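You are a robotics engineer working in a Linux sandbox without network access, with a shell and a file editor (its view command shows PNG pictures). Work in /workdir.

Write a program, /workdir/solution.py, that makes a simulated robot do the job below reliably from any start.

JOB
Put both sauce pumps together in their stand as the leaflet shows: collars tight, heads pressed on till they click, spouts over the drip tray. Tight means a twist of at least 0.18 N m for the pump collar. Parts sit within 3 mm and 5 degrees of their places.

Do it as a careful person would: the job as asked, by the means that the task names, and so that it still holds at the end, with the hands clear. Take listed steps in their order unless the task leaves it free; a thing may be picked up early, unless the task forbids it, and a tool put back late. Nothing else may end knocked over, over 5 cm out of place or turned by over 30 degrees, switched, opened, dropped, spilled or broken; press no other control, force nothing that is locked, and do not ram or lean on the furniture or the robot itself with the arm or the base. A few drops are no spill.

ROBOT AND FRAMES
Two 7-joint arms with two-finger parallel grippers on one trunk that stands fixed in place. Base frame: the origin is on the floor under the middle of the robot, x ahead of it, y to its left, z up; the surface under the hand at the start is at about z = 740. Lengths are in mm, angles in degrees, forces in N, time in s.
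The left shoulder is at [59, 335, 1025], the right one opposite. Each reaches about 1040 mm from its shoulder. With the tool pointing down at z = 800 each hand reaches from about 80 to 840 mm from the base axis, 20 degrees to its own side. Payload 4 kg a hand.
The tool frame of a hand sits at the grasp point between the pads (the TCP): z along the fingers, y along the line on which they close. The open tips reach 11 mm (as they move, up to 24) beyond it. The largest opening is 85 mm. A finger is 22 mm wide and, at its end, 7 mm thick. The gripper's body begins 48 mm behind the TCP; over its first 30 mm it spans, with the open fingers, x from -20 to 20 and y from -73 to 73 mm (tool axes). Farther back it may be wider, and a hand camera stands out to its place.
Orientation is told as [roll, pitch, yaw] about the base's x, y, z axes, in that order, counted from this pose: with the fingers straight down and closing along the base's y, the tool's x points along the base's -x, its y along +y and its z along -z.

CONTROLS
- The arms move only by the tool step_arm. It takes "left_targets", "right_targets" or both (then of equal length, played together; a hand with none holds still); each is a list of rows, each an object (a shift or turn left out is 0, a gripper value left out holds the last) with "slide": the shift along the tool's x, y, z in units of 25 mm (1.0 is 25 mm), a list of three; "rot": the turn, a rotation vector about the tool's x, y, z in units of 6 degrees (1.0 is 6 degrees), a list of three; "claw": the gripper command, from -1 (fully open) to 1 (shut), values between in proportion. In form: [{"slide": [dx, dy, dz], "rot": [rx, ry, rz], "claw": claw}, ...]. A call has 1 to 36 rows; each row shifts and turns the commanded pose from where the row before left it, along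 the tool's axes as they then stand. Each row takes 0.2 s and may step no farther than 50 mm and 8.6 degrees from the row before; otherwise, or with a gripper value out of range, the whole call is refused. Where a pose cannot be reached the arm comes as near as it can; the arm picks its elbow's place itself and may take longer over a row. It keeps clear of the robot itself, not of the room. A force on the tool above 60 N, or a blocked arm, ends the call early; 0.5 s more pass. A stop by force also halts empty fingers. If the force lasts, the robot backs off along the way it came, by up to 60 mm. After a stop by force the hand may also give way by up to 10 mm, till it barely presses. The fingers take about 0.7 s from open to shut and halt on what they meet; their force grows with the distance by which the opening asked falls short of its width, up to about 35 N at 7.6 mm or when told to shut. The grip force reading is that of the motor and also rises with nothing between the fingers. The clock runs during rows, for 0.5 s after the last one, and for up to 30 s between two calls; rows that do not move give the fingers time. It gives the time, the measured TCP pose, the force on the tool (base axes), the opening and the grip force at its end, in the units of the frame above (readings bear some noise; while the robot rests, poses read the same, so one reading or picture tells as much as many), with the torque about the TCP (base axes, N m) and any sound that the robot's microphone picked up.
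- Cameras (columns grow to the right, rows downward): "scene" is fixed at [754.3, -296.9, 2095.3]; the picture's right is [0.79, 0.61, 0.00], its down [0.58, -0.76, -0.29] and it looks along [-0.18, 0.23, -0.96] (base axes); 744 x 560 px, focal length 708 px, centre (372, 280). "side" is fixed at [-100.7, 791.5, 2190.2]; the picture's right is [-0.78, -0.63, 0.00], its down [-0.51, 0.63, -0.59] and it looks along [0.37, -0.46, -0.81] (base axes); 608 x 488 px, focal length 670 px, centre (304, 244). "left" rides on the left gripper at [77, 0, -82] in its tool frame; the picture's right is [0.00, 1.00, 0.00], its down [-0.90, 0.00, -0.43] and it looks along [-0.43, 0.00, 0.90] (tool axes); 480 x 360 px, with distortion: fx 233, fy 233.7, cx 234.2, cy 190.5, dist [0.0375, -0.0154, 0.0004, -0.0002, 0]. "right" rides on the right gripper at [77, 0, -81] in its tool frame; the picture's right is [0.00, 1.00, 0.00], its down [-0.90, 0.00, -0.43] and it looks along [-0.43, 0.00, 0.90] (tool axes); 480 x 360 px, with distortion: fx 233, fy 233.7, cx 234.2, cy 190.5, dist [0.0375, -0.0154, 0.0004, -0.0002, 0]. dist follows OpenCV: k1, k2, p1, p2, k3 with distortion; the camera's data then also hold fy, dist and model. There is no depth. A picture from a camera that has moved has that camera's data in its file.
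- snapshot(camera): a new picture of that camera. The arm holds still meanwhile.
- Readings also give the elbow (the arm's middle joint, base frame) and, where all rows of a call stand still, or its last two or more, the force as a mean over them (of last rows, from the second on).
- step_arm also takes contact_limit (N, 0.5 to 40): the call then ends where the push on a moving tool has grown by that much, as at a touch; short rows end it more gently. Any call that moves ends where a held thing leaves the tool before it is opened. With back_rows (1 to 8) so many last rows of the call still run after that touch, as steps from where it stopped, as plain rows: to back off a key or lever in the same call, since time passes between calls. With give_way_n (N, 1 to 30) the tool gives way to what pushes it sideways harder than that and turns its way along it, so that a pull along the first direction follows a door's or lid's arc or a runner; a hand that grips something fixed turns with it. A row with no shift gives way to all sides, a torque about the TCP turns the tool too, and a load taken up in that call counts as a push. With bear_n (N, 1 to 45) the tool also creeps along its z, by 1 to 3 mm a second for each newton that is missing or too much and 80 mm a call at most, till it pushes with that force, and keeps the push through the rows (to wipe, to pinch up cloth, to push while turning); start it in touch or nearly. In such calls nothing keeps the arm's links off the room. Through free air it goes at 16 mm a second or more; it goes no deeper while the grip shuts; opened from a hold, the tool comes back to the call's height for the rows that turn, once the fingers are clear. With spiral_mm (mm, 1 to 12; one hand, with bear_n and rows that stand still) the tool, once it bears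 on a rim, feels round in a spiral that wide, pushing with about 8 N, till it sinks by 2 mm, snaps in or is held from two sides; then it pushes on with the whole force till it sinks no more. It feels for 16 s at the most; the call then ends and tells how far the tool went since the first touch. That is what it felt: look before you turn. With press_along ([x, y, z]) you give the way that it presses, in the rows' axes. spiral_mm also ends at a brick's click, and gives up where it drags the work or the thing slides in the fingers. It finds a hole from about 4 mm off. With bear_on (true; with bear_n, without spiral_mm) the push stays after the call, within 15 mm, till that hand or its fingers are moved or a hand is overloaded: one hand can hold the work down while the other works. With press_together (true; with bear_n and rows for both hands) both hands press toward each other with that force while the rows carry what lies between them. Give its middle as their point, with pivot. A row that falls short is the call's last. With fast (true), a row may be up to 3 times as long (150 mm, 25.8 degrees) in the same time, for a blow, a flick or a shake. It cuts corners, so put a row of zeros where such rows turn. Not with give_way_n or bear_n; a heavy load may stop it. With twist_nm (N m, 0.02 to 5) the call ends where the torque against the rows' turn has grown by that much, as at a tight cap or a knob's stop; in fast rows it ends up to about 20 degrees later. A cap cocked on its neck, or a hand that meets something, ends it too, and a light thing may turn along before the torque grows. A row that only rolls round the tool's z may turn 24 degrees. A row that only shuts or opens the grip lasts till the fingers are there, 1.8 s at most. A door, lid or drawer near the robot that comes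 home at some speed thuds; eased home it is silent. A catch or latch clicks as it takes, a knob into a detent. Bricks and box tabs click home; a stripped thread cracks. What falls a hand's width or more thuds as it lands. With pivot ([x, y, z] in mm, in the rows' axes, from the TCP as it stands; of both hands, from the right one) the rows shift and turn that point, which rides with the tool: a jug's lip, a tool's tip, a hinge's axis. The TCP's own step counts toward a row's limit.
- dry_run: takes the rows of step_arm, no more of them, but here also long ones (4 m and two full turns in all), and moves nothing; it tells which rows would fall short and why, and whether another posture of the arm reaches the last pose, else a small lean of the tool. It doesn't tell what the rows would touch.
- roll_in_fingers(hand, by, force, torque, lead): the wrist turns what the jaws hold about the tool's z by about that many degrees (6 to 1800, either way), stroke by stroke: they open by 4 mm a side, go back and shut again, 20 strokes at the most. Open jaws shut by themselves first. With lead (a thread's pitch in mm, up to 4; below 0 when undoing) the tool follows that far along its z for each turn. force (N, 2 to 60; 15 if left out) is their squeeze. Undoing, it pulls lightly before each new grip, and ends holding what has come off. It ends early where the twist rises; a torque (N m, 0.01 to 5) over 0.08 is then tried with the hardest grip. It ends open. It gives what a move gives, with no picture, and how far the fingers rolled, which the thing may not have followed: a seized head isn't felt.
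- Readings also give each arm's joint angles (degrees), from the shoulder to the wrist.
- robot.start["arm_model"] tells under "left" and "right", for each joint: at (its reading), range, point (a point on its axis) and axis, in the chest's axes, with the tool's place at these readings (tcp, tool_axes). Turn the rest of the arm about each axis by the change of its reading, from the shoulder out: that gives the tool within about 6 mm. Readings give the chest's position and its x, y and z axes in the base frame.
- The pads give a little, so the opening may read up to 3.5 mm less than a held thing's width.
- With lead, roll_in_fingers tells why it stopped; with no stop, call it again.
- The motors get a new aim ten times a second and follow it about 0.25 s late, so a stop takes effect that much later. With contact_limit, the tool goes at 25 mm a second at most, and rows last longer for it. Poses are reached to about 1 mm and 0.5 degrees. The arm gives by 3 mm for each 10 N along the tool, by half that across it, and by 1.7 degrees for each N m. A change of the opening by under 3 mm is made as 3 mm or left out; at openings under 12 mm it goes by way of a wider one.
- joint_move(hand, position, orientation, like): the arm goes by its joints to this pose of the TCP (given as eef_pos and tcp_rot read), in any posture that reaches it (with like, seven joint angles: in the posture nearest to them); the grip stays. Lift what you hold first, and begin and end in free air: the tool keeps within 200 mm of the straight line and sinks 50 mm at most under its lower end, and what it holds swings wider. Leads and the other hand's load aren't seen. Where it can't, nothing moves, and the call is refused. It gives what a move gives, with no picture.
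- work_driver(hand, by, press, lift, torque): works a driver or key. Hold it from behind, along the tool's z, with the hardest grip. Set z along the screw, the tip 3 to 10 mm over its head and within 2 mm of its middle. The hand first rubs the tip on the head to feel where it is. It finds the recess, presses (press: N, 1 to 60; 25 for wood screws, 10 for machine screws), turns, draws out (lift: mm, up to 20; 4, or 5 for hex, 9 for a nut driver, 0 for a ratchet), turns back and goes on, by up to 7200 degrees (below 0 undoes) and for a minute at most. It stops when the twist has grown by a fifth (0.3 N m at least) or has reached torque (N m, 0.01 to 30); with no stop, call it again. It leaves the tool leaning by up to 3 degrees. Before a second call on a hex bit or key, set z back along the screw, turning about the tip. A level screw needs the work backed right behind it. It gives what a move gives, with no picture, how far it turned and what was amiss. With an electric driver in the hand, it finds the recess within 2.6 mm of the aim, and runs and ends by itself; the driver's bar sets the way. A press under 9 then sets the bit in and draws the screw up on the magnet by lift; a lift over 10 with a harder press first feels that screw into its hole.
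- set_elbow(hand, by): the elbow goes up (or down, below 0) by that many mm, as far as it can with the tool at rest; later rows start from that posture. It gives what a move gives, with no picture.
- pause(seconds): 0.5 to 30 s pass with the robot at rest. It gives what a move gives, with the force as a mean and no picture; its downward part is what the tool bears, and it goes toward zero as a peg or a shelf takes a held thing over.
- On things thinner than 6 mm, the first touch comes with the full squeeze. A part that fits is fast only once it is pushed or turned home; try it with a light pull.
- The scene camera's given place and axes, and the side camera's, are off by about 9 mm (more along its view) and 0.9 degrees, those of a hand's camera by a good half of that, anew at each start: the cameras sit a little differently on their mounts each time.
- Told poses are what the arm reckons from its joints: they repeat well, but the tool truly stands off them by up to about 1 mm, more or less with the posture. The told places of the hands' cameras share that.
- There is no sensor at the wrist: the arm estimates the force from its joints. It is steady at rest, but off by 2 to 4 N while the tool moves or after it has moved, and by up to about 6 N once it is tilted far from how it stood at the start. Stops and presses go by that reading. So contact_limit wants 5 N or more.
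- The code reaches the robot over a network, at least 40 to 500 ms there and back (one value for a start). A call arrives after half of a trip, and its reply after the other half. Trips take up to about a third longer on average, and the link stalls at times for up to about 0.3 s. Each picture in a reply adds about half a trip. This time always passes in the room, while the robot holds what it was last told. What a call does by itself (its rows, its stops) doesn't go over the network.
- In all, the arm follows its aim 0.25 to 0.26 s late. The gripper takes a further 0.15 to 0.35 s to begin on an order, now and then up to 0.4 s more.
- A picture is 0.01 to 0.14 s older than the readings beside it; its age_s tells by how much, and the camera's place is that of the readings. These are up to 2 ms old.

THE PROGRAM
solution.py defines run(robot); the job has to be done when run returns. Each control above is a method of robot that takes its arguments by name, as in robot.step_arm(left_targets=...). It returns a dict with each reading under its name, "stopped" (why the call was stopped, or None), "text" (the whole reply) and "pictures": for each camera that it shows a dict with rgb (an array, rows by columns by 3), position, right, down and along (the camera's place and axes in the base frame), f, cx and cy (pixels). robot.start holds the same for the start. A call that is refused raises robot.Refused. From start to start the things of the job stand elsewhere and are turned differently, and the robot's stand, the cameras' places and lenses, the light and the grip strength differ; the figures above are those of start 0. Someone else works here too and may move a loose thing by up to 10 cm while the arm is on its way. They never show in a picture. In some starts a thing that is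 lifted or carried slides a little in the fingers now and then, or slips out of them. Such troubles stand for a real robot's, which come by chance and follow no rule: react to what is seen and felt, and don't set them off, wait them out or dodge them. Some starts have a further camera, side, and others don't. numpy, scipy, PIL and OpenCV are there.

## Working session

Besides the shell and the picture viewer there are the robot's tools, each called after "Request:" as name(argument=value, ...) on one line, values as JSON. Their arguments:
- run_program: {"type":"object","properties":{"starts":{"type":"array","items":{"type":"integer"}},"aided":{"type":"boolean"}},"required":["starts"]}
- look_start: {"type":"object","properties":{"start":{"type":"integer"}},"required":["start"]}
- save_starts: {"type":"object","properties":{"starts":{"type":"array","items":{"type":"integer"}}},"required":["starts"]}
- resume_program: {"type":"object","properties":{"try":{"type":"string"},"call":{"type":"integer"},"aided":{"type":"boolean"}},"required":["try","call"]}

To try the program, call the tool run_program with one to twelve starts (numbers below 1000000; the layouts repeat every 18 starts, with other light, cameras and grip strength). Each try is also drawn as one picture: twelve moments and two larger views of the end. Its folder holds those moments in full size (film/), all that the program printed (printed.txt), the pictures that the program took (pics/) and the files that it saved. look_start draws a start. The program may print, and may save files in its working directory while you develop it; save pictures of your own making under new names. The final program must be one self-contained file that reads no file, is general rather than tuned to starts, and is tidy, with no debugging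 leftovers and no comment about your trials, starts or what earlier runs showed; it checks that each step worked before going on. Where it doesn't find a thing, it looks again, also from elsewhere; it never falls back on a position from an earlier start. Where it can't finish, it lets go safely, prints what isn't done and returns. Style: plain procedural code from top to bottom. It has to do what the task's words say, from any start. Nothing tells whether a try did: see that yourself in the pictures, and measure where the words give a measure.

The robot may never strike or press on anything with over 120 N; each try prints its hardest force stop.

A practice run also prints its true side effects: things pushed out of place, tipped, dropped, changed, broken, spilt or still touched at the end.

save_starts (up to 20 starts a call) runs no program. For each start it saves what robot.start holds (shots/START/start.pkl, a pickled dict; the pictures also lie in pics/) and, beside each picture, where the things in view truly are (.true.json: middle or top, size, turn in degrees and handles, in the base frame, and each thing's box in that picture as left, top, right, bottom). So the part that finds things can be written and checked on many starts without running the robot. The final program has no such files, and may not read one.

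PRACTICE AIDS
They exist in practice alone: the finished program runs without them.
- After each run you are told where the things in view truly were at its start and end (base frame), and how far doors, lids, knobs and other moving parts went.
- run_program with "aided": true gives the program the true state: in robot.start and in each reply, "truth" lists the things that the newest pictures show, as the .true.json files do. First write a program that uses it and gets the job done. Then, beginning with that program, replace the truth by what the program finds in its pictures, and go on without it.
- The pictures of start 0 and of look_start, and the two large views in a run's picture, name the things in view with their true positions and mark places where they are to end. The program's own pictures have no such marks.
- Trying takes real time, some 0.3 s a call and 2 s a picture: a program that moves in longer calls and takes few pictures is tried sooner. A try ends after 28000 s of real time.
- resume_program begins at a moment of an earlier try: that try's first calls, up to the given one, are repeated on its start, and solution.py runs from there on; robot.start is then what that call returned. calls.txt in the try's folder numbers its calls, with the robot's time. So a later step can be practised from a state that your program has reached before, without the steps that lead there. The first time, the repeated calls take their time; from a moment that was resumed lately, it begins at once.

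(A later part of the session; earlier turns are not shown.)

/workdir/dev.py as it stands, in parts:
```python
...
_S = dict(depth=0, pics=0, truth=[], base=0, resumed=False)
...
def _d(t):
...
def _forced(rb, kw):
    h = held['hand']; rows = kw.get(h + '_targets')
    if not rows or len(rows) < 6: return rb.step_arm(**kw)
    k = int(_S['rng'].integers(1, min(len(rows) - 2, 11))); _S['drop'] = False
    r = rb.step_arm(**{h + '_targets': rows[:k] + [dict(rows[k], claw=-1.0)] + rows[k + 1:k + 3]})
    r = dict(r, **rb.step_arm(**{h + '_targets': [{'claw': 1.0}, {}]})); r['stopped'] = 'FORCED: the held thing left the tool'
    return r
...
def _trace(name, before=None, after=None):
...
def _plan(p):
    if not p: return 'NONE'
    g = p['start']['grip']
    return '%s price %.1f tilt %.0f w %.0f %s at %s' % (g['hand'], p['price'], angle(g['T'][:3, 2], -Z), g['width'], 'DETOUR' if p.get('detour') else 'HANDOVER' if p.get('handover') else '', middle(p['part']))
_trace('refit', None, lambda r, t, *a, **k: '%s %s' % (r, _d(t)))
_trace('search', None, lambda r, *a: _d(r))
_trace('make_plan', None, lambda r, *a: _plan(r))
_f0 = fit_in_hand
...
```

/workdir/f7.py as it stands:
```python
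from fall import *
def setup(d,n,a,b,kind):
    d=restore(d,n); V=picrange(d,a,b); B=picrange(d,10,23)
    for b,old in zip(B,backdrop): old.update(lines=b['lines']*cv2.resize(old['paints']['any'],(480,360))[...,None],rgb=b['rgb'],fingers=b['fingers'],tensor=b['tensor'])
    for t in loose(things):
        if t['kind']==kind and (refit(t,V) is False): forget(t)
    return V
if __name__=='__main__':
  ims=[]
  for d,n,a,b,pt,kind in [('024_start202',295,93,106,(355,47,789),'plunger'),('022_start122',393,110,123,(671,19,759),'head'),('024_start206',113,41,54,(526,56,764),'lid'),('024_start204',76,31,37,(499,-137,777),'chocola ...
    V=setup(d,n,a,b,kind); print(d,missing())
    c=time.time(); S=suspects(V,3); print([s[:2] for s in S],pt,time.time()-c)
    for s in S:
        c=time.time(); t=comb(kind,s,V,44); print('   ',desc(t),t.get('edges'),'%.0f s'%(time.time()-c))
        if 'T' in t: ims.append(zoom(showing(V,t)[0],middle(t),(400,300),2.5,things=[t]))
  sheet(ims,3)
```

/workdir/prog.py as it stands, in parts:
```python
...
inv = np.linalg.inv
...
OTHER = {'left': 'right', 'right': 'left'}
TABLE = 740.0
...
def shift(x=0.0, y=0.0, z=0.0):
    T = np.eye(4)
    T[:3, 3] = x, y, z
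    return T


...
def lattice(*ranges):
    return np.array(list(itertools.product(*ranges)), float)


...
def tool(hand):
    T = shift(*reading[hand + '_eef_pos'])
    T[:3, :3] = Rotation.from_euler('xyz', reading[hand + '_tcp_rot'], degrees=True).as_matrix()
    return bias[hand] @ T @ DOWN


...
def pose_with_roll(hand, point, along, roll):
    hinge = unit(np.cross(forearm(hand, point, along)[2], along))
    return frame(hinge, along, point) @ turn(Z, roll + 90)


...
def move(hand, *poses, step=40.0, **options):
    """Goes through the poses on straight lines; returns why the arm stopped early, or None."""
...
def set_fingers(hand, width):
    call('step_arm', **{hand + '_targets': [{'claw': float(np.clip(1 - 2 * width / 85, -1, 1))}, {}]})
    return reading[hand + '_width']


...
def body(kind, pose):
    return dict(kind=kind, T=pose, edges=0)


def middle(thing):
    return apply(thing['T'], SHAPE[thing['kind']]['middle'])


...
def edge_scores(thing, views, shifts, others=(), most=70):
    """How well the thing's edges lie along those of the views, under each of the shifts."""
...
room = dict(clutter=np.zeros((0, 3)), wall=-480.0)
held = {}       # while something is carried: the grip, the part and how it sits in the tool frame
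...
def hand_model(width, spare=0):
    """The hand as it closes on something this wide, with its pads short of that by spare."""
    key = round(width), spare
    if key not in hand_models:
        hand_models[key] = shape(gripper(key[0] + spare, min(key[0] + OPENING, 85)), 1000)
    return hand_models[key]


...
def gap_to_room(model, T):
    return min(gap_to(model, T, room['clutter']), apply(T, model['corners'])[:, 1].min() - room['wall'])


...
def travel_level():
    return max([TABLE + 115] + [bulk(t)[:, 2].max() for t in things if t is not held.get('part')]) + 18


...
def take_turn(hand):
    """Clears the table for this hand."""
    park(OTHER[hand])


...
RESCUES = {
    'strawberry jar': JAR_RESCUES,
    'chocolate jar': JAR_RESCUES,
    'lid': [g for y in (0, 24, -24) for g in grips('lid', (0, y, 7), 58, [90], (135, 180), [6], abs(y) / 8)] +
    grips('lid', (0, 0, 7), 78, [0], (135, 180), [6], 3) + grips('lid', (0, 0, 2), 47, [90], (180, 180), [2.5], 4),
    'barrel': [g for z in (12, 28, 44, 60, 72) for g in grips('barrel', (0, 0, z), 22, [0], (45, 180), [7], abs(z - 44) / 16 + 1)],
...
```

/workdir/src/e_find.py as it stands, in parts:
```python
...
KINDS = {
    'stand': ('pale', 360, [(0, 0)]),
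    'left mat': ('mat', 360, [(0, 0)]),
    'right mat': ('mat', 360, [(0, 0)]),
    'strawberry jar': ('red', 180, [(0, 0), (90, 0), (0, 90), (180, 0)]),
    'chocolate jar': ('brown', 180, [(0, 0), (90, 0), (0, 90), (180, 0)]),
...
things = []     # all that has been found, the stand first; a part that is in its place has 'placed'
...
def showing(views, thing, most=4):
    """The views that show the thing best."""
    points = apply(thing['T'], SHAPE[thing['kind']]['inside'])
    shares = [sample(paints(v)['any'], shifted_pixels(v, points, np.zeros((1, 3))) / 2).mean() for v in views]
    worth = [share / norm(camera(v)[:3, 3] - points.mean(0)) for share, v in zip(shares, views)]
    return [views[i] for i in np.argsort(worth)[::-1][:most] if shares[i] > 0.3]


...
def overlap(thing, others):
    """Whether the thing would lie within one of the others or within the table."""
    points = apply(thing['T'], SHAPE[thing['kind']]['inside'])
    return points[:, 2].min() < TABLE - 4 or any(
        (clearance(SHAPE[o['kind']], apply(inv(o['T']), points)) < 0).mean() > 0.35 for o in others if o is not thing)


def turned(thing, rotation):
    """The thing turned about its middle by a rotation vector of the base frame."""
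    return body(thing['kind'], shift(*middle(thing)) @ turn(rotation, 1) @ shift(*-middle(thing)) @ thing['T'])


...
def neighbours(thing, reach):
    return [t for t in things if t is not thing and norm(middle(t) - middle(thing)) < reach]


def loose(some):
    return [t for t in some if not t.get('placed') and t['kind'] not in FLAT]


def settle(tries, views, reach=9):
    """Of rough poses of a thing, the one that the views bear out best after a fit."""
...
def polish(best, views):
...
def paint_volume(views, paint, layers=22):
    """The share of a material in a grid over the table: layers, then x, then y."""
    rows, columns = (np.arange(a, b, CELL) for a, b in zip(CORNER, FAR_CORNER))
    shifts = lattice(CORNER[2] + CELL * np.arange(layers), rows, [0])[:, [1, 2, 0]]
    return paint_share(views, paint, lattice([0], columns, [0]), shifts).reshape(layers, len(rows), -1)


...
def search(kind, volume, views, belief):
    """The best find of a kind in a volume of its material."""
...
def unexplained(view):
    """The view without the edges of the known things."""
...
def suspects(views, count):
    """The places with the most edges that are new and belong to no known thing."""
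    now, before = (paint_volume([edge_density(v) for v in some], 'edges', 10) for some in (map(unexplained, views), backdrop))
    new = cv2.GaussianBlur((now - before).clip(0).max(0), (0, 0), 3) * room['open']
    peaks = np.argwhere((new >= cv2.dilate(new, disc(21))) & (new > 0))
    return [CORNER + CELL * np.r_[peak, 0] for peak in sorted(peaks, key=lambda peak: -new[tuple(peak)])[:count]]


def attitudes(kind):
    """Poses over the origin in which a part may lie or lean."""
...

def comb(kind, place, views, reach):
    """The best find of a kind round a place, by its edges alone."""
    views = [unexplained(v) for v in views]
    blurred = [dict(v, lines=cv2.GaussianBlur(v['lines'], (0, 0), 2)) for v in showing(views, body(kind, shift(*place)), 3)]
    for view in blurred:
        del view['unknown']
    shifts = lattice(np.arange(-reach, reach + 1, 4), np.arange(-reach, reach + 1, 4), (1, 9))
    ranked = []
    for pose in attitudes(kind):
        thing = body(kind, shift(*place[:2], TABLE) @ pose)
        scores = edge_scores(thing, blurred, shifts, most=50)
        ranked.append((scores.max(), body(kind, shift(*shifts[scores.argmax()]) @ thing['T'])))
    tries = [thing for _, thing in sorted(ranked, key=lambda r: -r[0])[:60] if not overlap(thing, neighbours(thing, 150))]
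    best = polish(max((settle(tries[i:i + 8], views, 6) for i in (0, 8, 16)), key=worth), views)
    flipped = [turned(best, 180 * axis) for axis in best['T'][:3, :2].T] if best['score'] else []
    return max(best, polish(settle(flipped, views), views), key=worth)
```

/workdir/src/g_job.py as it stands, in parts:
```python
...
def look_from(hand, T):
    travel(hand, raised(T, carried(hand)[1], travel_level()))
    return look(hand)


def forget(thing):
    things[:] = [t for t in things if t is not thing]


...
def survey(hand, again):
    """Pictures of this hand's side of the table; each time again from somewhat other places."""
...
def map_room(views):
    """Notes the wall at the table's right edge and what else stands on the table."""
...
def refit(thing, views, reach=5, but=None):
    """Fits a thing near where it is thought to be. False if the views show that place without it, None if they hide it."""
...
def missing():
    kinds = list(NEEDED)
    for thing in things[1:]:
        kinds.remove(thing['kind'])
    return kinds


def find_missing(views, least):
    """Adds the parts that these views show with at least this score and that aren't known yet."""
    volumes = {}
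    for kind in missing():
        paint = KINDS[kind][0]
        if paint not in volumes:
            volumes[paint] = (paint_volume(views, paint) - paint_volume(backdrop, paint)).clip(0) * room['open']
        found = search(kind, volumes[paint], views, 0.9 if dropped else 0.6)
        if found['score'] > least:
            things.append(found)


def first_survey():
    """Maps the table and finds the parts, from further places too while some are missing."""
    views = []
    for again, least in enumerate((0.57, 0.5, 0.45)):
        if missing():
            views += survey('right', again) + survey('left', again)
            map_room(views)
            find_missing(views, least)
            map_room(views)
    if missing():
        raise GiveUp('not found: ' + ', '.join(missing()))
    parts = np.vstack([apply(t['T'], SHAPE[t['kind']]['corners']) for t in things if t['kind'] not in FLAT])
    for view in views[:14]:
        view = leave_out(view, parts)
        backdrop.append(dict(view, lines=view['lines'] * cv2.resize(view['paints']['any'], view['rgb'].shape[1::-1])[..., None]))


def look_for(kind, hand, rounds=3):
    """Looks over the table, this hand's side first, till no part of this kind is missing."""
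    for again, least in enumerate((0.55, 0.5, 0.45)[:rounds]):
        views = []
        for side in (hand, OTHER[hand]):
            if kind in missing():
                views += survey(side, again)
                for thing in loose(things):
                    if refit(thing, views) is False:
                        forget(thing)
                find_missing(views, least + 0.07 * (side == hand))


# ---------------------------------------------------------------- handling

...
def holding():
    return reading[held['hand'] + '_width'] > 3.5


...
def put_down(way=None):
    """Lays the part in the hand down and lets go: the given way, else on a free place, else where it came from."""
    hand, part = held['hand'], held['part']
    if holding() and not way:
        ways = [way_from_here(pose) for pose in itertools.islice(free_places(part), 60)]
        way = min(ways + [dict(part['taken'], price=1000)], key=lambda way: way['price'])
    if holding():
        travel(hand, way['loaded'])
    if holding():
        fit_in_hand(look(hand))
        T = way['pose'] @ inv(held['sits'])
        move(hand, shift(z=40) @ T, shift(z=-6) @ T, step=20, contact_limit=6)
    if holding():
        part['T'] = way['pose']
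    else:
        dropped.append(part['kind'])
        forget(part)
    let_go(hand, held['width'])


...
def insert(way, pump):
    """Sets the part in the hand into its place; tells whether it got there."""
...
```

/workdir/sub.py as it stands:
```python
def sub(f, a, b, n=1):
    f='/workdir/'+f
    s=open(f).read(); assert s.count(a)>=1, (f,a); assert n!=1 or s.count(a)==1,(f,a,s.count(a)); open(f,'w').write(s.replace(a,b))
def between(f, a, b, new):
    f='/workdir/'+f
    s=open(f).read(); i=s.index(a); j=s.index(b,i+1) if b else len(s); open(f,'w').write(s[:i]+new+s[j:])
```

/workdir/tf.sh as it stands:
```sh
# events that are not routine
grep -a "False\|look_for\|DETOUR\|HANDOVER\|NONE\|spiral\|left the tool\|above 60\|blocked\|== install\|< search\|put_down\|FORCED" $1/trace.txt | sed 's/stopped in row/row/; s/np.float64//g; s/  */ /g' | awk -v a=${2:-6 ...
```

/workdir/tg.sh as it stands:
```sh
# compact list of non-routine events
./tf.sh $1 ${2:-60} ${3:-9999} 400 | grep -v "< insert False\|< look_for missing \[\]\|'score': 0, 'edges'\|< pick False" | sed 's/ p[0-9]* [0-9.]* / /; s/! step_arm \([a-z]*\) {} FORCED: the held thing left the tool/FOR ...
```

View /workdir/v/a.png

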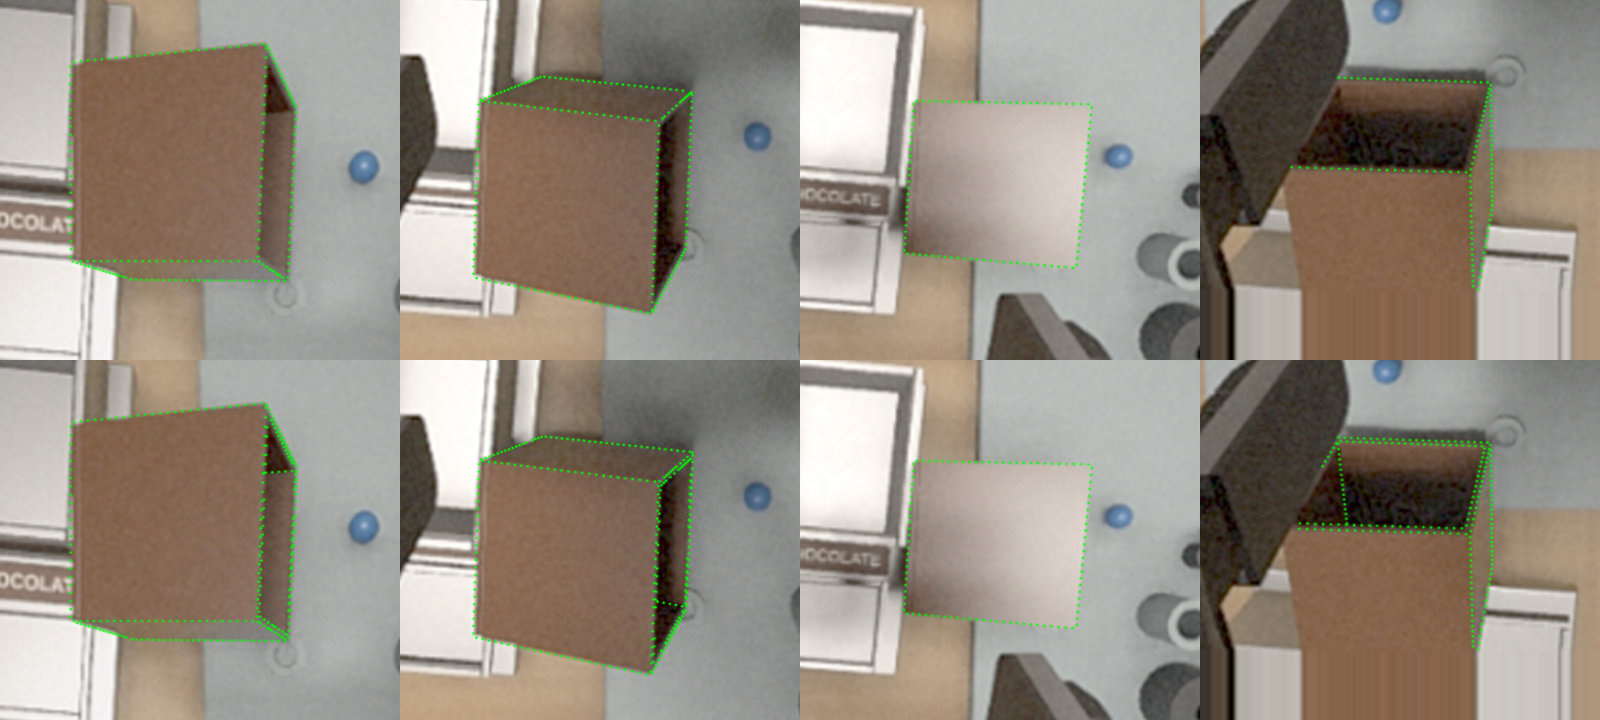

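```bash
cd /workdir; cat > /tmp/e4.py <<'EOF'
import sys; sys.path.insert(0,'/workdir')
from sub import *
f='src/e_find.py'
between(f,"def comb(",None,'''def evidence(thing):
    return thing['score'] and (thing['score'] - 0.35) * thing['edges']


def comb(kind, place, views, tries):
    """The best find of a kind round a place, by its edges alone; tries are poses that are already thought of."""
    views = [unexplained(v) for v in views]
    blurred = [dict(v, lines=cv2.GaussianBlur(v['lines'], (0, 0), 2), unknown=1 + v['unknown'])
               for v in showing(views, body(kind, shift(*place)), 3)]
    shifts = lattice(range(-44, 45, 4), range(-44, 45, 4), (1, 9))
    ranked = []
    for pose in attitudes(kind):
        thing = body(kind, shift(*place[:2], TABLE) @ pose)
        scores = edge_scores(thing, blurred, shifts, most=50)
        ranked.append((scores.max(), body(kind, shift(*shifts[scores.argmax()]) @ thing['T'])))
    more = [thing for _, thing in sorted(ranked, key=lambda r: -r[0])[:60] if not overlap(thing, neighbours(thing, 150))]
    best = polish(max((settle(some, views, 6) for some in (tries, more[:8], more[8:16], more[16:24])), key=evidence), views)
    flipped = [turned(best, 180 * axis) for axis in best['T'][:3, :2].T] if best['score'] else []
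    return max(best, polish(settle(flipped, views), views), key=evidence)
''')
f='src/g_job.py'
between(f,"def find_missing(","def first_survey",'''def find(kind, views, volumes):
    """The best find of a kind by its colour; volumes keeps what has been worked out from these views."""
    paint = KINDS[kind][0]
    if paint not in volumes:
        volumes[paint] = (paint_volume(views, paint) - paint_volume(backdrop, paint)).clip(0) * room['open']
    return search(kind, volumes[paint], views, 0.9 if dropped else 0.6)


''')
sub(f,'''            find_missing(views, least)
''','''            volumes = {}
            for kind in missing():
                things.extend(found for found in [find(kind, views, volumes)] if found['score'] > least)
''')
between(f,"def look_for(","# ---------------------------------------------------------------- handling",'''def examine(kind, place, views, tries, least):
    """Looks at a place from close by and from three sides, and adds the part of this kind that is there."""
    hand = 'left' if place[1] > 0 else 'right'
    take_turn(hand)
    set_fingers(hand, 85)
    over = np.r_[np.clip(place[:2], (330, -380), (660, 380)), travel_level() + 25]
    poses = [pose_with_roll(hand, over, -Z, roll) @ shift(-20) for roll in (-100, 0, 100)]
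    views += [look_from(hand, T) for T in poses if gap_to_room(hand_model(72), T) > 15]
    found = comb(kind, place, views, tries)
    if found['score'] > least and evidence(found) > 15:
        things.append(found)


def look_for(kind, hand, rounds=3):
    """Looks over the table, this hand's side first, and closely at doubtful places, till no part of this kind is missing."""
    for again, least in enumerate((0.5, 0.46, 0.42)[:rounds]):
        views = []
        for side in (hand, OTHER[hand]):
            if kind in missing():
                views += survey(side, again)
                for thing in loose(things):
                    if refit(thing, views) is False:
                        forget(thing)
                found = find(kind, views, {})
                if found['score'] > (0.8 if dropped else 0.62):
                    things.append(found)
                elif found['score'] > least:
                    examine(kind, middle(found), views, [found], least)
        for place in suspects(views, 3 * (rounds > 1)):
            if kind in missing():
                examine(kind, place, views, [], least)


''')
sub(f,'''        T = way['pose'] @ inv(held['sits'])
        move(hand, shift(z=40) @ T, shift(z=-6) @ T, step=20, contact_limit=6)
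''','''        T = way['pose'] @ inv(held['sits'])
        move(hand, shift(z=40) @ T)
        for _ in range(3):
            if holding() and tool(hand)[2, 3] > T[2, 3] + 6:
                move(hand, shift(z=-6) @ T, step=20, contact_limit=6)
''')
sub('dev.py',"_trace('make_plan',","_trace('comb', None, lambda r, k, p, *a: '%s edges %s at %s' % (_d(r), r['edges'], p))\n_trace('make_plan',")
sub('dev.py',"'DETOUR' if p.get('detour')","'CLEARING DETOUR ' + p['part']['kind'] if p.get('clearing') else 'DETOUR' if p.get('detour')")
sub('dev.py',"k = int(_S['rng'].integers(1, min(len(rows) - 2, 11)))","k = int(_S['rng'].integers(max(1, (len(rows) - 2) // 3), len(rows) - 2))")
sub('tf.sh',"< search\\|","< search\\|< comb\\|")
EOF
python /tmp/e4.py; grep -n "find_missing" src/*.py t10.py; sed -n '/^def install/,/^def aim_spout/p' src/g_job.py | head -12; cat t10.py
```

```text
t10.py:19:    map_room(VV); find_missing(VV,0)
def install(kind, pump):
    """Brings a part of this kind to its place in a pump, trying again till it is there."""
    hand = 'left'
    for _ in range(12):
        for lost in sorted(set(missing())):
            look_for(lost, hand)
        parts = [t for t in loose(things) if t['kind'] == kind]
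        plan = make_plan(parts, shift(z=SEATS[kind][3]) @ seat(kind, pump)) if parts else None
        if plan is None:
            raise GiveUp('the %s was not found, or no way to bring it to its place' % kind)
        hand, part = plan['start']['grip']['hand'], plan['part']
        part['taken'] = plan['start']
from off import *
C=pickle.load(open('cal.pkl','rb')); BB=pickle.load(open('bodies.pkl','rb'))
def dist(a,b):
    return norm(middle(a)-middle(b)), angle(a['T'][:3,2],b['T'][:3,2])*(a['kind']!='ball')
for s in map(int,sys.argv[1:]):
    mount.clear(); bias.update({h:np.eye(4) for h in HANDS}); things.clear(); backdrop.clear()
    V,tr=load_run(rundir(s)); balance_white(V[0]); balance_white(V[10]); t0=time.time(); txt=''
    B=[truth_body(t) for t in tr]
    G=guesses('stand',(0,0),paint_volume(V[:1],'pale',10),12)
    R=[spot(body('stand',on_table(g['T'])),V[0]) for g in G[:8]]; sup,T=max(R,key=lambda r:r[0])
    eye=camera(V[0])[:3,3]; st=body('stand',on_table(shift(*(T[:3,3]-eye)*(TABLE-T[2,3])/(T[2,3]-eye[2]))@T))
    SV=V[0:4]+V[10:14]; s0=[]
    for v in SV:
        u,T=spot(st,v); s0.append(u); v['own']=inv(camera(v))@st['T']@inv(T)@camera(v)
    calibrate(SV,st); st['T']=on_table(st['T']); st['placed']=True; things.append(st)
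    for v in V[4:10]+V[14:]: v['tool']=bias[v['hand']]@v['tool']
    for v in V: v.pop('paints',0)
    VV=V[0:1]+V[4:11]+V[14:20]
    map_room(VV); find_missing(VV,0)
    for f in things[1:]:
        k=f['kind']; b=[b for b in B if b['kind']==k]
        if b:
            q=min(b,key=lambda q:norm(middle(q)-middle(f)))['truth']; d=norm(apply(f['T'],np.array(MID[k]))-q['centre']),abs(angle(f['T'][:3,2],Z)-q['tilt'])*(k!='ball')
        else: d=(0,0)
        txt+=f" {k[:3]}{f['score']*100:.0f}"+(f"!!({d[0]:.0f},{d[1]:.0f})" if d[0]>2.5 or d[1]>5 else '')
    print(s,txt,'MISSING' if missing() else '',missing() or '',round(time.time()-t0),flush=True)
```

```bash
cd /workdir; python - <<'EOF'
from sub import *
sub('src/g_job.py','''                things.extend(found for found in [find(kind, views, volumes)] if found['score'] > least)
''','''                found = find(kind, views, volumes)
                if found['score'] > least:
                    things.append(found)
''')
sub('t10.py',"map_room(VV); find_missing(VV,0)","map_room(VV); vol={}\n    for kind in missing(): things.append(find(kind,VV,vol))")
EOF
echo '{"jar":0.15,"lid":0.45,"barrel":0.45,"ball":0.3,"plunger":0.5,"collar":0.4,"head":0.6,"tray":0.5}' > force.json; ./build.sh; python -c "import solution"
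```

```text
(no output)
```

Request:
run_program(starts=[209,210,211,212,213,214,215,216,217], aided=true)

```text
start 209: the program ran to its end; ended at 1896 s after 886 calls; force stops 0; side effects: none; picture: runs/025_start209/film.png
truly, at the start (base frame, mm): pump stand middle [412.0, 2.0, 762.0], turned -33.0 degrees; strawberry jar middle [545.0, 267.0, 789.0], turned 85.0 degrees; jar lid middle [586.0, 186.0, 762.0], turned 86.0 degrees; pump barrel middle [301.0, 218.0, 796.0], turned 143.0 degrees; valve ball middle [354.0, 195.0, 757.0], turned -138.0 degrees; pump plunger middle [381.0, 303.0, 801.0], turned -89.0 degrees; chocolate jar middle [555.0, -300.0, 789.0], turned -90.0 degrees; jar lid middle [530.0, -201.0, 762.0], turned 20.0 degrees; pump barrel middle [455.0, -310.0, 796.0], turned -90.0 degrees; valve ball middle [475.0, -271.0, 757.0], turned -107.0 degrees; pump plunger middle [456.0, -385.0, 791.0], turned 102.0 degrees; drip tray middle [284.0, -307.0, 759.0], turned -118.0 degrees; pump collar middle [457.0, 401.0, 753.0], turned -170.0 degrees; pump head middle [282.0, 296.0, 760.0], turned -90.0 degrees; pump collar middle [395.0, -212.0, 763.0], turned 127.0 degrees; pump head middle [601.0, -412.0, 753.0], turned -38.0 degrees
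truly, at the end (base frame, mm): pump stand middle [412.0, 2.0, 762.0], turned -33.0 degrees; strawberry jar middle [392.0, 59.0, 787.0], turned -34.0 degrees; jar lid middle [392.0, 59.0, 832.0], turned 145.0 degrees; pump barrel middle [391.0, 59.0, 806.0], turned 137.0 degrees; valve ball middle [391.0, 59.0, 770.0], turned -120.0 degrees; pump plunger middle [391.0, 59.0, 842.0], turned 164.0 degrees; chocolate jar middle [473.0, 7.0, 787.0], turned -33.0 degrees; jar lid middle [473.0, 7.0, 832.0], turned -34.0 degrees; pump barrel middle [472.0, 6.0, 806.0], turned -50.0 degrees; valve ball middle [472.0, 6.0, 770.0], turned -162.0 degrees; pump plunger middle [473.0, 6.0, 842.0], turned -180.0 degrees; drip tray middle [284.0, -307.0, 759.0], turned -118.0 degrees; pump collar middle [473.0, 7.0, 846.0], turned 116.0 degrees; pump head middle [483.0, -28.0, 895.0], turned 16.0 degrees; pump collar middle [392.0, 59.0, 846.0], turned 142.0 degrees; pump head middle [437.0, -94.0, 763.0], turned -56.0 degrees
Stopped: the head was not found, or no way to bring it to its place. Not in place: head of the strawberry pump, drip tray.
 str:45 cho:30 lid:23 lid:28 bar:28 bar:27 bal:36 bal:27 plu:372 plu:201 col:116 col:145 hea:97 | real 1289 cpu 238 calls 883

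start 210: the program ran to its end; ended at 2276 s after 903 calls; force stops 0; side effects: none; picture: runs/025_start210/film.png
truly, at the start (base frame, mm): pump stand middle [359.0, 2.0, 762.0], turned -121.0 degrees; strawberry jar middle [524.0, 286.0, 789.0], turned 176.0 degrees; jar lid middle [558.0, 369.0, 758.0], turned 90.0 degrees; pump barrel middle [368.0, 215.0, 796.0], turned -179.0 degrees; valve ball middle [559.0, 81.0, 747.0], turned 15.0 degrees; pump plunger middle [443.0, 218.0, 801.0], turned 43.0 degrees; chocolate jar middle [541.0, -321.0, 789.0], turned -64.0 degrees; jar lid middle [568.0, -187.0, 762.0], turned 56.0 degrees; pump barrel middle [416.0, -390.0, 786.0], turned 87.0 degrees; valve ball middle [424.0, -340.0, 757.0], turned -148.0 degrees; pump plunger middle [465.0, -216.0, 801.0], turned 5.0 degrees; drip tray middle [310.0, -245.0, 759.0], turned -90.0 degrees; pump collar middle [512.0, 200.0, 763.0], turned 159.0 degrees; pump head middle [308.0, 286.0, 763.0], turned 15.0 degrees; pump collar middle [380.0, -180.0, 763.0], turned -90.0 degrees; pump head middle [380.0, -276.0, 763.0], turned 0.0 degrees
truly, at the end (base frame, mm): pump stand middle [359.0, 2.0, 762.0], turned -121.0 degrees; strawberry jar middle [416.0, 23.0, 787.0], turned -122.0 degrees; jar lid middle [366.0, -59.0, 832.0], turned -124.0 degrees; pump barrel middle [416.0, 23.0, 806.0], turned 148.0 degrees; valve ball middle [366.0, -59.0, 770.0], turned -87.0 degrees; pump plunger middle [366.0, -58.0, 842.0], turned -10.0 degrees; chocolate jar middle [366.0, -59.0, 787.0], turned -123.0 degrees; jar lid middle [416.0, 23.0, 832.0], turned 57.0 degrees; pump barrel middle [366.0, -59.0, 806.0], turned 37.0 degrees; valve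 ball middle [416.0, 23.0, 770.0], turned 153.0 degrees; pump plunger middle [416.0, 24.0, 842.0], turned 32.0 degrees; drip tray middle [581.0, 61.0, 749.0], turned 40.0 degrees; pump collar middle [416.0, 23.0, 846.0], turned 114.0 degrees; pump head middle [385.0, 42.0, 895.0], turned -121.0 degrees; pump collar middle [366.0, -59.0, 846.0], turned -169.0 degrees; pump head middle [183.0, -51.0, 57.0], turned -15.0 degrees
Stopped: the head was not found, or no way to bring it to its place. Not in place: head of the chocolate pump, drip tray.
 str:55 cho:35 lid:30 lid:44 bar:98 bar:513 bal:98 bal:103 plu:34 plu:131 col:113 col:127 hea:153 | real 1521 cpu 238 calls 897

start 211: the program ran to its end; ended at 1980 s after 821 calls; force stops 0; side effects: none; picture: runs/025_start211/film.png
truly, at the start (base frame, mm): pump stand middle [511.0, -38.0, 762.0], turned -180.0 degrees; strawberry jar middle [436.0, 213.0, 789.0], turned 86.0 degrees; jar lid middle [503.0, 333.0, 758.0], turned 150.0 degrees; pump barrel middle [348.0, 238.0, 796.0], turned -91.0 degrees; valve ball middle [635.0, 86.0, 747.0], turned 62.0 degrees; pump plunger middle [544.0, 222.0, 801.0], turned -94.0 degrees; chocolate jar middle [651.0, -414.0, 785.0], turned -99.0 degrees; jar lid middle [594.0, -235.0, 762.0], turned -90.0 degrees; pump barrel middle [520.0, -328.0, 796.0], turned -128.0 degrees; valve ball middle [665.0, -326.0, 747.0], turned -82.0 degrees; pump plunger middle [484.0, -252.0, 801.0], turned 96.0 degrees; drip tray middle [377.0, -348.0, 759.0], turned 33.0 degrees; pump collar middle [438.0, 78.0, 760.0], turned 175.0 degrees; pump head middle [320.0, 160.0, 760.0], turned -51.0 degrees; pump collar middle [419.0, -220.0, 763.0], turned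 -90.0 degrees; pump head middle [536.0, -430.0, 753.0], turned 93.0 degrees
truly, at the end (base frame, mm): pump stand middle [511.0, -38.0, 762.0], turned -180.0 degrees; strawberry jar middle [560.0, -75.0, 787.0], turned -1.0 degrees; jar lid middle [464.0, -75.0, 832.0], turned -2.0 degrees; pump barrel middle [464.0, -74.0, 806.0], turned -123.0 degrees; valve ball middle [464.0, -74.0, 770.0], turned 109.0 degrees; pump plunger middle [465.0, -74.0, 842.0], turned 98.0 degrees; chocolate jar middle [463.0, -75.0, 787.0], turned 179.0 degrees; jar lid middle [560.0, -75.0, 832.0], turned 178.0 degrees; pump barrel middle [560.0, -74.0, 806.0], turned -98.0 degrees; valve ball middle [560.0, -74.0, 770.0], turned -27.0 degrees; pump plunger middle [560.0, -74.0, 842.0], turned 108.0 degrees; drip tray middle [510.0, 17.0, 757.0], turned 0.0 degrees; pump collar middle [464.0, -75.0, 846.0], turned 99.0 degrees; pump head middle [465.0, -38.0, 895.0], turned 180.0 degrees; pump collar middle [560.0, -75.0, 846.0], turned -88.0 degrees; pump head middle [560.0, -38.0, 895.0], turned 180.0 degrees
Both pumps are put together.
 str:51 cho:38 lid:103 lid:206 bar:93 bar:38 bal:38 bal:39 plu:34 plu:198 col:120 col:124 hea:119 hea:484 tra:130 | real 1258 cpu 161 calls 815

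start 212: the program ran to its end; ended at 1310 s after 638 calls; force stops 0; side effects: none; picture: runs/025_start212/film.png
truly, at the start (base frame, mm): pump stand middle [622.0, -3.0, 762.0], turned 105.0 degrees; strawberry jar middle [687.0, 322.0, 789.0], turned -149.0 degrees; jar lid middle [516.0, 166.0, 762.0], turned 5.0 degrees; pump barrel middle [555.0, 310.0, 796.0], turned -90.0 degrees; valve ball middle [579.0, 382.0, 747.0], turned 21.0 degrees; pump plunger middle [533.0, 253.0, 801.0], turned -166.0 degrees; chocolate jar middle [685.0, -382.0, 779.0], turned -92.0 degrees; jar lid middle [630.0, -282.0, 762.0], turned -170.0 degrees; pump barrel middle [752.0, -310.0, 753.0], turned 94.0 degrees; valve ball middle [519.0, -334.0, 757.0], turned 100.0 degrees; pump plunger middle [538.0, -234.0, 801.0], turned -125.0 degrees; drip tray middle [385.0, -198.0, 759.0], turned -100.0 degrees; pump collar middle [430.0, 347.0, 763.0], turned -9.0 degrees; pump head middle [394.0, 236.0, 763.0], turned 145.0 degrees; pump collar middle [480.0, -180.0, 763.0], turned -90.0 degrees; pump head middle [533.0, -393.0, 753.0], turned 99.0 degrees
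truly, at the end (base frame, mm): pump stand middle [622.0, -3.0, 762.0], turned 105.0 degrees; strawberry jar middle [599.0, -59.0, 787.0], turned -75.0 degrees; jar lid middle [575.0, 34.0, 832.0], turned -75.0 degrees; pump barrel middle [599.0, -58.0, 806.0], turned -155.0 degrees; valve ball middle [599.0, -58.0, 770.0], turned 57.0 degrees; pump plunger middle [533.0, 253.0, 801.0], turned -166.0 degrees; chocolate jar middle [574.0, 34.0, 787.0], turned 105.0 degrees; jar lid middle [599.0, -58.0, 832.0], turned -75.0 degrees; pump barrel middle [575.0, 34.0, 806.0], turned 17.0 degrees; valve ball middle [63.0, 159.0, 53.0], turned -142.0 degrees; pump plunger middle [538.0, -234.0, 801.0], turned -125.0 degrees; drip tray middle [385.0, -198.0, 759.0], turned -100.0 degrees; pump collar middle [430.0, 347.0, 763.0], turned -9.0 degrees; pump head middle [394.0, 236.0, 763.0], turned 145.0 degrees; pump collar middle [480.0, -180.0, 763.0], turned -90.0 degrees; pump head middle [533.0, -393.0, 753.0], turned 99.0 degrees
Stopped: the ball was not found, or no way to bring it to its place. Not in place: ball of the chocolate pump, plunger of the strawberry pump, plunger of the chocolate pump, collar of the strawberry pump, collar of the chocolate pump, head of the strawberry pump, head of the chocolate pump, drip tray.
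 str:58 cho:75 lid:82 lid:30 bar:29 bar:101 bal:432 | real 881 cpu 95 calls 636

start 213: the program ran to its end; ended at 5669 s after 2483 calls; force stops 0; side effects: none; picture: runs/025_start213/film.png
truly, at the start (base frame, mm): pump stand middle [500.0, -1.0, 762.0], turned -79.0 degrees; strawberry jar middle [555.0, 300.0, 789.0], turned -90.0 degrees; jar lid middle [503.0, 407.0, 752.0], turned -160.0 degrees; pump barrel middle [455.0, 310.0, 796.0], turned -90.0 degrees; valve ball middle [586.0, 349.0, 757.0], turned -7.0 degrees; pump plunger middle [408.0, 328.0, 801.0], turned -1.0 degrees; chocolate jar middle [550.0, -380.0, 785.0], turned 43.0 degrees; jar lid middle [589.0, -215.0, 762.0], turned 174.0 degrees; pump barrel middle [441.0, -386.0, 786.0], turned 100.0 degrees; valve ball middle [529.0, -215.0, 757.0], turned -100.0 degrees; pump plunger middle [497.0, -264.0, 801.0], turned 3.0 degrees; drip tray middle [310.0, -245.0, 759.0], turned -90.0 degrees; pump collar middle [556.0, 155.0, 763.0], turned 29.0 degrees; pump head middle [358.0, 256.0, 763.0], turned 86.0 degrees; pump collar middle [380.0, -180.0, 763.0], turned -90.0 degrees; pump head middle [380.0, -276.0, 763.0], turned 0.0 degrees
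truly, at the end (base frame, mm): pump stand middle [500.0, 0.0, 762.0], turned -79.0 degrees; strawberry jar middle [528.0, 55.0, 787.0], turned -79.0 degrees; jar lid middle [536.0, 9.0, 777.0], turned 101.0 degrees; pump barrel middle [455.0, 310.0, 796.0], turned -90.0 degrees; valve ball middle [586.0, 349.0, 757.0], turned -7.0 degrees; pump plunger middle [408.0, 328.0, 801.0], turned -1.0 degrees; chocolate jar middle [546.0, -40.0, 787.0], turned 101.0 degrees; jar lid middle [662.0, -261.0, 752.0], turned 179.0 degrees; pump barrel middle [441.0, -386.0, 786.0], turned 100.0 degrees; valve ball middle [529.0, -215.0, 757.0], turned -100.0 degrees; pump plunger middle [473.0, -252.0, 781.0], turned 5.0 degrees; drip tray middle [310.0, -245.0, 759.0], turned -90.0 degrees; pump collar middle [556.0, 155.0, 763.0], turned 29.0 degrees; pump head middle [358.0, 256.0, 763.0], turned 86.0 degrees; pump collar middle [380.0, -180.0, 763.0], turned -90.0 degrees; pump head middle [380.0, -276.0, 763.0], turned 0.0 degrees
Stopped: the lid would not go into its place. Not in place: lid of the strawberry pump, lid of the chocolate pump, barrel of the strawberry pump, barrel of the chocolate pump, ball of the strawberry pump, ball of the chocolate pump, plunger of the strawberry pump, plunger of the chocolate pump, collar of the strawberry pump, collar of the chocolate pump, head of the strawberry pump, head of the chocolate pump, drip tray.
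 str:51 cho:240 | real 3562 cpu 687 calls 2482

start 214: the program ran to its end; ended at 1582 s after 674 calls; force stops 0; side effects: none; picture: runs/025_start214/film.png
truly, at the start (base frame, mm): pump stand middle [502.0, -62.0, 762.0], turned -93.0 degrees; strawberry jar middle [608.0, 265.0, 786.0], turned -96.0 degrees; jar lid middle [512.0, 109.0, 762.0], turned -65.0 degrees; pump barrel middle [457.0, 199.0, 796.0], turned 48.0 degrees; valve ball middle [380.0, 102.0, 757.0], turned -26.0 degrees; pump plunger middle [315.0, 211.0, 801.0], turned -114.0 degrees; chocolate jar middle [590.0, -443.0, 784.0], turned -158.0 degrees; jar lid middle [584.0, -292.0, 762.0], turned 4.0 degrees; pump barrel middle [393.0, -322.0, 796.0], turned 175.0 degrees; valve ball middle [513.0, -352.0, 757.0], turned 179.0 degrees; pump plunger middle [366.0, -372.0, 801.0], turned 163.0 degrees; drip tray middle [284.0, -199.0, 759.0], turned -116.0 degrees; pump collar middle [517.0, 335.0, 753.0], turned -160.0 degrees; pump head middle [366.0, 214.0, 763.0], turned 179.0 degrees; pump collar middle [390.0, -270.0, 763.0], turned -97.0 degrees; pump head middle [430.0, -449.0, 753.0], turned -99.0 degrees
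truly, at the end (base frame, mm): pump stand middle [502.0, -62.0, 762.0], turned -93.0 degrees; strawberry jar middle [541.0, -15.0, 787.0], turned -93.0 degrees; jar lid middle [541.0, -15.0, 832.0], turned -93.0 degrees; pump barrel middle [541.0, -15.0, 806.0], turned 37.0 degrees; valve ball middle [541.0, -15.0, 770.0], turned -37.0 degrees; pump plunger middle [539.0, -111.0, 842.0], turned -179.0 degrees; chocolate jar middle [538.0, -112.0, 787.0], turned -93.0 degrees; jar lid middle [538.0, -111.0, 832.0], turned -93.0 degrees; pump barrel middle [539.0, -111.0, 806.0], turned -157.0 degrees; valve ball middle [539.0, -111.0, 770.0], turned -45.0 degrees; pump plunger middle [541.0, -15.0, 842.0], turned -170.0 degrees; drip tray middle [448.0, -58.0, 757.0], turned -93.0 degrees; pump collar middle [541.0, -15.0, 846.0], turned -142.0 degrees; pump head middle [503.0, -108.0, 895.0], turned -94.0 degrees; pump collar middle [538.0, -111.0, 846.0], turned -97.0 degrees; pump head middle [505.0, -13.0, 895.0], turned -94.0 degrees
Both pumps are put together.
 str:59 cho:201 lid:80 lid:36 bar:35 bar:34 bal:102 bal:111 plu:36 plu:124 col:112 col:113 hea:136 hea:140 tra:93 | real 1068 cpu 111 calls 670

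start 215: the program ran to its end; ended at 1526 s after 781 calls; force stops 0; side effects: none; picture: runs/025_start215/film.png
truly, at the start (base frame, mm): pump stand middle [558.0, -5.0, 762.0], turned 167.0 degrees; strawberry jar middle [729.0, 289.0, 786.0], turned 62.0 degrees; jar lid middle [674.0, 186.0, 762.0], turned -110.0 degrees; pump barrel middle [425.0, 316.0, 796.0], turned 93.0 degrees; valve ball middle [423.0, 142.0, 757.0], turned -103.0 degrees; pump plunger middle [489.0, 323.0, 801.0], turned 149.0 degrees; chocolate jar middle [661.0, -367.0, 786.0], turned -48.0 degrees; jar lid middle [669.0, -227.0, 762.0], turned -58.0 degrees; pump barrel middle [551.0, -399.0, 786.0], turned -32.0 degrees; valve ball middle [555.0, -199.0, 757.0], turned -24.0 degrees; pump plunger middle [554.0, -239.0, 801.0], turned -91.0 degrees; drip tray middle [381.0, -281.0, 759.0], turned -88.0 degrees; pump collar middle [498.0, 132.0, 761.0], turned 83.0 degrees; pump head middle [386.0, 232.0, 763.0], turned 14.0 degrees; pump collar middle [484.0, -161.0, 763.0], turned -11.0 degrees; pump head middle [478.0, -268.0, 763.0], turned -1.0 degrees
truly, at the end (base frame, mm): pump stand middle [558.0, -5.0, 762.0], turned 167.0 degrees; strawberry jar middle [597.0, -51.0, 787.0], turned -13.0 degrees; jar lid middle [597.0, -52.0, 832.0], turned 167.0 degrees; pump barrel middle [597.0, -52.0, 806.0], turned 53.0 degrees; valve ball middle [423.0, 142.0, 757.0], turned -103.0 degrees; pump plunger middle [489.0, 323.0, 801.0], turned 149.0 degrees; chocolate jar middle [505.0, -29.0, 787.0], turned -13.0 degrees; jar lid middle [505.0, -30.0, 832.0], turned -13.0 degrees; pump barrel middle [604.0, -89.0, 840.0], turned -105.0 degrees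; valve ball middle [578.0, -127.0, 747.0], turned -148.0 degrees; pump plunger middle [554.0, -239.0, 801.0], turned -91.0 degrees; drip tray middle [660.0, -260.0, 759.0], turned 80.0 degrees; pump collar middle [498.0, 132.0, 761.0], turned 83.0 degrees; pump head middle [386.0, 232.0, 763.0], turned 14.0 degrees; pump collar middle [462.0, -169.0, 763.0], turned 13.0 degrees; pump head middle [478.0, -268.0, 763.0], turned -1.0 degrees
Stopped: the barrel was not found, or no way to bring it to its place. Not in place: barrel of the chocolate pump, ball of the strawberry pump, ball of the chocolate pump, plunger of the strawberry pump, plunger of the chocolate pump, collar of the strawberry pump, collar of the chocolate pump, head of the strawberry pump, head of the chocolate pump, drip tray.
 str:44 cho:29 lid:76 lid:104 bar:79 | real 984 cpu 198 calls 779

start 216: the program ran to its end; ended at 521 s after 236 calls; force stops 0; side effects: none; picture: runs/025_start216/film.png
truly, at the start (base frame, mm): pump stand middle [618.0, 5.0, 762.0], turned -14.0 degrees; strawberry jar middle [723.0, 271.0, 787.0], turned -119.0 degrees; jar lid middle [650.0, 188.0, 762.0], turned -94.0 degrees; pump barrel middle [587.0, 298.0, 796.0], turned 16.0 degrees; valve ball middle [582.0, 153.0, 757.0], turned -77.0 degrees; pump plunger middle [530.0, 249.0, 801.0], turned 32.0 degrees; chocolate jar middle [684.0, -311.0, 789.0], turned -172.0 degrees; jar lid middle [670.0, -188.0, 762.0], turned -29.0 degrees; pump barrel middle [498.0, -366.0, 786.0], turned 42.0 degrees; valve ball middle [606.0, -275.0, 757.0], turned 2.0 degrees; pump plunger middle [532.0, -299.0, 801.0], turned 90.0 degrees; drip tray middle [374.0, -245.0, 759.0], turned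 -113.0 degrees; pump collar middle [474.0, 186.0, 763.0], turned -94.0 degrees; pump head middle [406.0, 311.0, 760.0], turned -121.0 degrees; pump collar middle [477.0, -178.0, 763.0], turned -89.0 degrees; pump head middle [478.0, -274.0, 763.0], turned 1.0 degrees
truly, at the end (base frame, mm): pump stand middle [618.0, 5.0, 762.0], turned -14.0 degrees; strawberry jar middle [579.0, 53.0, 788.0], turned 166.0 degrees; jar lid middle [627.0, 48.0, 794.0], turned -6.0 degrees; pump barrel middle [587.0, 298.0, 796.0], turned 16.0 degrees; valve ball middle [582.0, 153.0, 757.0], turned -77.0 degrees; pump plunger middle [530.0, 249.0, 801.0], turned 32.0 degrees; chocolate jar middle [674.0, 30.0, 787.0], turned -14.0 degrees; jar lid middle [674.0, 30.0, 832.0], turned -13.0 degrees; pump barrel middle [498.0, -366.0, 786.0], turned 42.0 degrees; valve ball middle [606.0, -275.0, 757.0], turned 2.0 degrees; pump plunger middle [532.0, -299.0, 801.0], turned 90.0 degrees; drip tray middle [374.0, -245.0, 759.0], turned -113.0 degrees; pump collar middle [474.0, 186.0, 763.0], turned -94.0 degrees; pump head middle [406.0, 311.0, 760.0], turned -121.0 degrees; pump collar middle [477.0, -178.0, 763.0], turned -89.0 degrees; pump head middle [478.0, -274.0, 763.0], turned 1.0 degrees
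Stopped: the lid was not found, or no way to bring it to its place. Not in place: lid of the strawberry pump, barrel of the strawberry pump, barrel of the chocolate pump, ball of the strawberry pump, ball of the chocolate pump, plunger of the strawberry pump, plunger of the chocolate pump, collar of the strawberry pump, collar of the chocolate pump, head of the strawberry pump, head of the chocolate pump, drip tray.
 str:50 cho:35 lid:308 | real 398 cpu 66 calls 236

start 217: the program ran to its end; ended at 1225 s after 568 calls; force stops 0; side effects: none; picture: runs/025_start217/film.png
truly, at the start (base frame, mm): pump stand middle [482.0, -4.0, 762.0], turned -21.0 degrees; strawberry jar middle [595.0, 313.0, 789.0], turned 51.0 degrees; jar lid middle [476.0, 385.0, 754.0], turned -77.0 degrees; pump barrel middle [655.0, 156.0, 753.0], turned -111.0 degrees; valve ball middle [318.0, 193.0, 757.0], turned -103.0 degrees; pump plunger middle [507.0, 301.0, 801.0], turned -19.0 degrees; chocolate jar middle [619.0, -333.0, 787.0], turned 82.0 degrees; jar lid middle [523.0, -239.0, 762.0], turned -4.0 degrees; pump barrel middle [589.0, -216.0, 796.0], turned 156.0 degrees; valve ball middle [375.0, -308.0, 757.0], turned -54.0 degrees; pump plunger middle [435.0, -241.0, 801.0], turned 28.0 degrees; drip tray middle [300.0, -291.0, 759.0], turned -75.0 degrees; pump collar middle [458.0, 147.0, 763.0], turned -169.0 degrees; pump head middle [315.0, 290.0, 763.0], turned 136.0 degrees; pump collar middle [380.0, -180.0, 763.0], turned -90.0 degrees; pump head middle [440.0, -390.0, 753.0], turned 65.0 degrees
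truly, at the end (base frame, mm): pump stand middle [482.0, -4.0, 762.0], turned -21.0 degrees; strawberry jar middle [451.0, 47.0, 787.0], turned -21.0 degrees; jar lid middle [541.0, 190.0, 762.0], turned 146.0 degrees; pump barrel middle [655.0, 156.0, 753.0], turned -111.0 degrees; valve ball middle [318.0, 193.0, 757.0], turned -103.0 degrees; pump plunger middle [507.0, 301.0, 801.0], turned -19.0 degrees; chocolate jar middle [540.0, 14.0, 787.0], turned 159.0 degrees; jar lid middle [540.0, 14.0, 832.0], turned -20.0 degrees; pump barrel middle [589.0, -216.0, 796.0], turned 156.0 degrees; valve ball middle [375.0, -308.0, 757.0], turned -54.0 degrees; pump plunger middle [435.0, -241.0, 801.0], turned 28.0 degrees; drip tray middle [300.0, -291.0, 759.0], turned -75.0 degrees; pump collar middle [458.0, 147.0, 763.0], turned -169.0 degrees; pump head middle [315.0, 290.0, 763.0], turned 136.0 degrees; pump collar middle [380.0, -180.0, 763.0], turned -90.0 degrees; pump head middle [440.0, -390.0, 753.0], turned 65.0 degrees
Stopped: the lid would not go into its place. Not in place: lid of the strawberry pump, barrel of the strawberry pump, barrel of the chocolate pump, ball of the strawberry pump, ball of the chocolate pump, plunger of the strawberry pump, plunger of the chocolate pump, collar of the strawberry pump, collar of the chocolate pump, head of the strawberry pump, head of the chocolate pump, drip tray.
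 str:132 cho:126 lid:26 | real 986 cpu 76 calls 568
```

```bash
cd /workdir; ./tg.sh runs/025_start217 | cut -c1-135 | head -70
```

```text
 67 FORCED left [] [480, 114, 949]
 69 put_down None
 85 search strawberry jar [587 117 774. ] yaw 86 tilt 88 sc 0.93 | err [ 0 0 -0. ] tyaw 90 ttilt 92
 87 make_plan right price 6 tilt 60 w 74 DETOUR at [592 115 773] 
 102 put_down None
 120 == install chocolate jar
 130 ! step_arm right {} row 13 (right hand): the held thing left the tool; the commanded pose is now th ['heard: thud'] [532
 134 put_down None
 150 search chocolate jar [ 605. -109 773] yaw -129 tilt 91 sc 0.95 | err [-0. 0 0] tyaw 57 ttilt 90
 152 make_plan left price 4 tilt 105 w 74 HANDOVER at [ 600 -106 773] 
 176 put_down None
 213 == install lid
 233 ! step_arm left spiral
 237 ! step_arm left spiral
 241 ! step_arm left spiral
 248 put_down None
 267 ! step_arm left spiral
 271 ! step_arm left spiral
 275 ! step_arm left spiral
 282 put_down None
 291 ! step_arm left {} row 3 (left hand): the held thing left the tool; the commanded pose is now the [] [540, 218, 814]
 293 put_down None
 308 search lid [542. 218 762] yaw 160 tilt 0 sc 0.95 | err [-0. -0 0] tyaw 160 ttilt 0
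 327 ! step_arm left spiral
 331 ! step_arm left spiral
 335 ! step_arm left spiral
 342 put_down None
 361 ! step_arm left spiral
 365 ! step_arm left spiral
 369 ! step_arm left spiral
 376 put_down None
 385 ! step_arm left {} row 3 (left hand): the held thing left the tool; the commanded pose is now the [] [540, 220, 814]
 387 put_down None
 403 search lid [540 220 762] yaw 160 tilt 0 sc 0.97 | err [0 0 0] tyaw 160 ttilt 0
 422 ! step_arm left spiral
 426 ! step_arm left spiral
 430 ! step_arm left spiral
 437 put_down None
 456 ! step_arm left spiral
 460 ! step_arm left spiral
 464 ! step_arm left spiral
 471 put_down None
 490 ! step_arm left spiral
 494 ! step_arm left spiral
 498 ! step_arm left spiral
 505 put_down None
 515 ! step_arm left {} row 5 (left hand): the held thing left the tool; the commanded pose is now the [] [502, 173, 908]
 517 put_down None
 532 search lid [540 220 762] yaw 146 tilt 0 sc 0.97 | err [-0 -0 0] tyaw 146 ttilt 0
 538 refit False lid [540 220 762. ] yaw 146 tilt 0 sc 0.22 | err [-2 30 -0. ] tyaw 146 ttilt 0 
 554 search lid [542 190 762] yaw 146 tilt 0 sc 0.98 | err [-0 0 0] tyaw 146 ttilt 0
 564 ! step_arm left {} row 4 (left hand): the held thing left the tool; the commanded pose is now the [] [524, 173, 907]
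 566 put_down None
```

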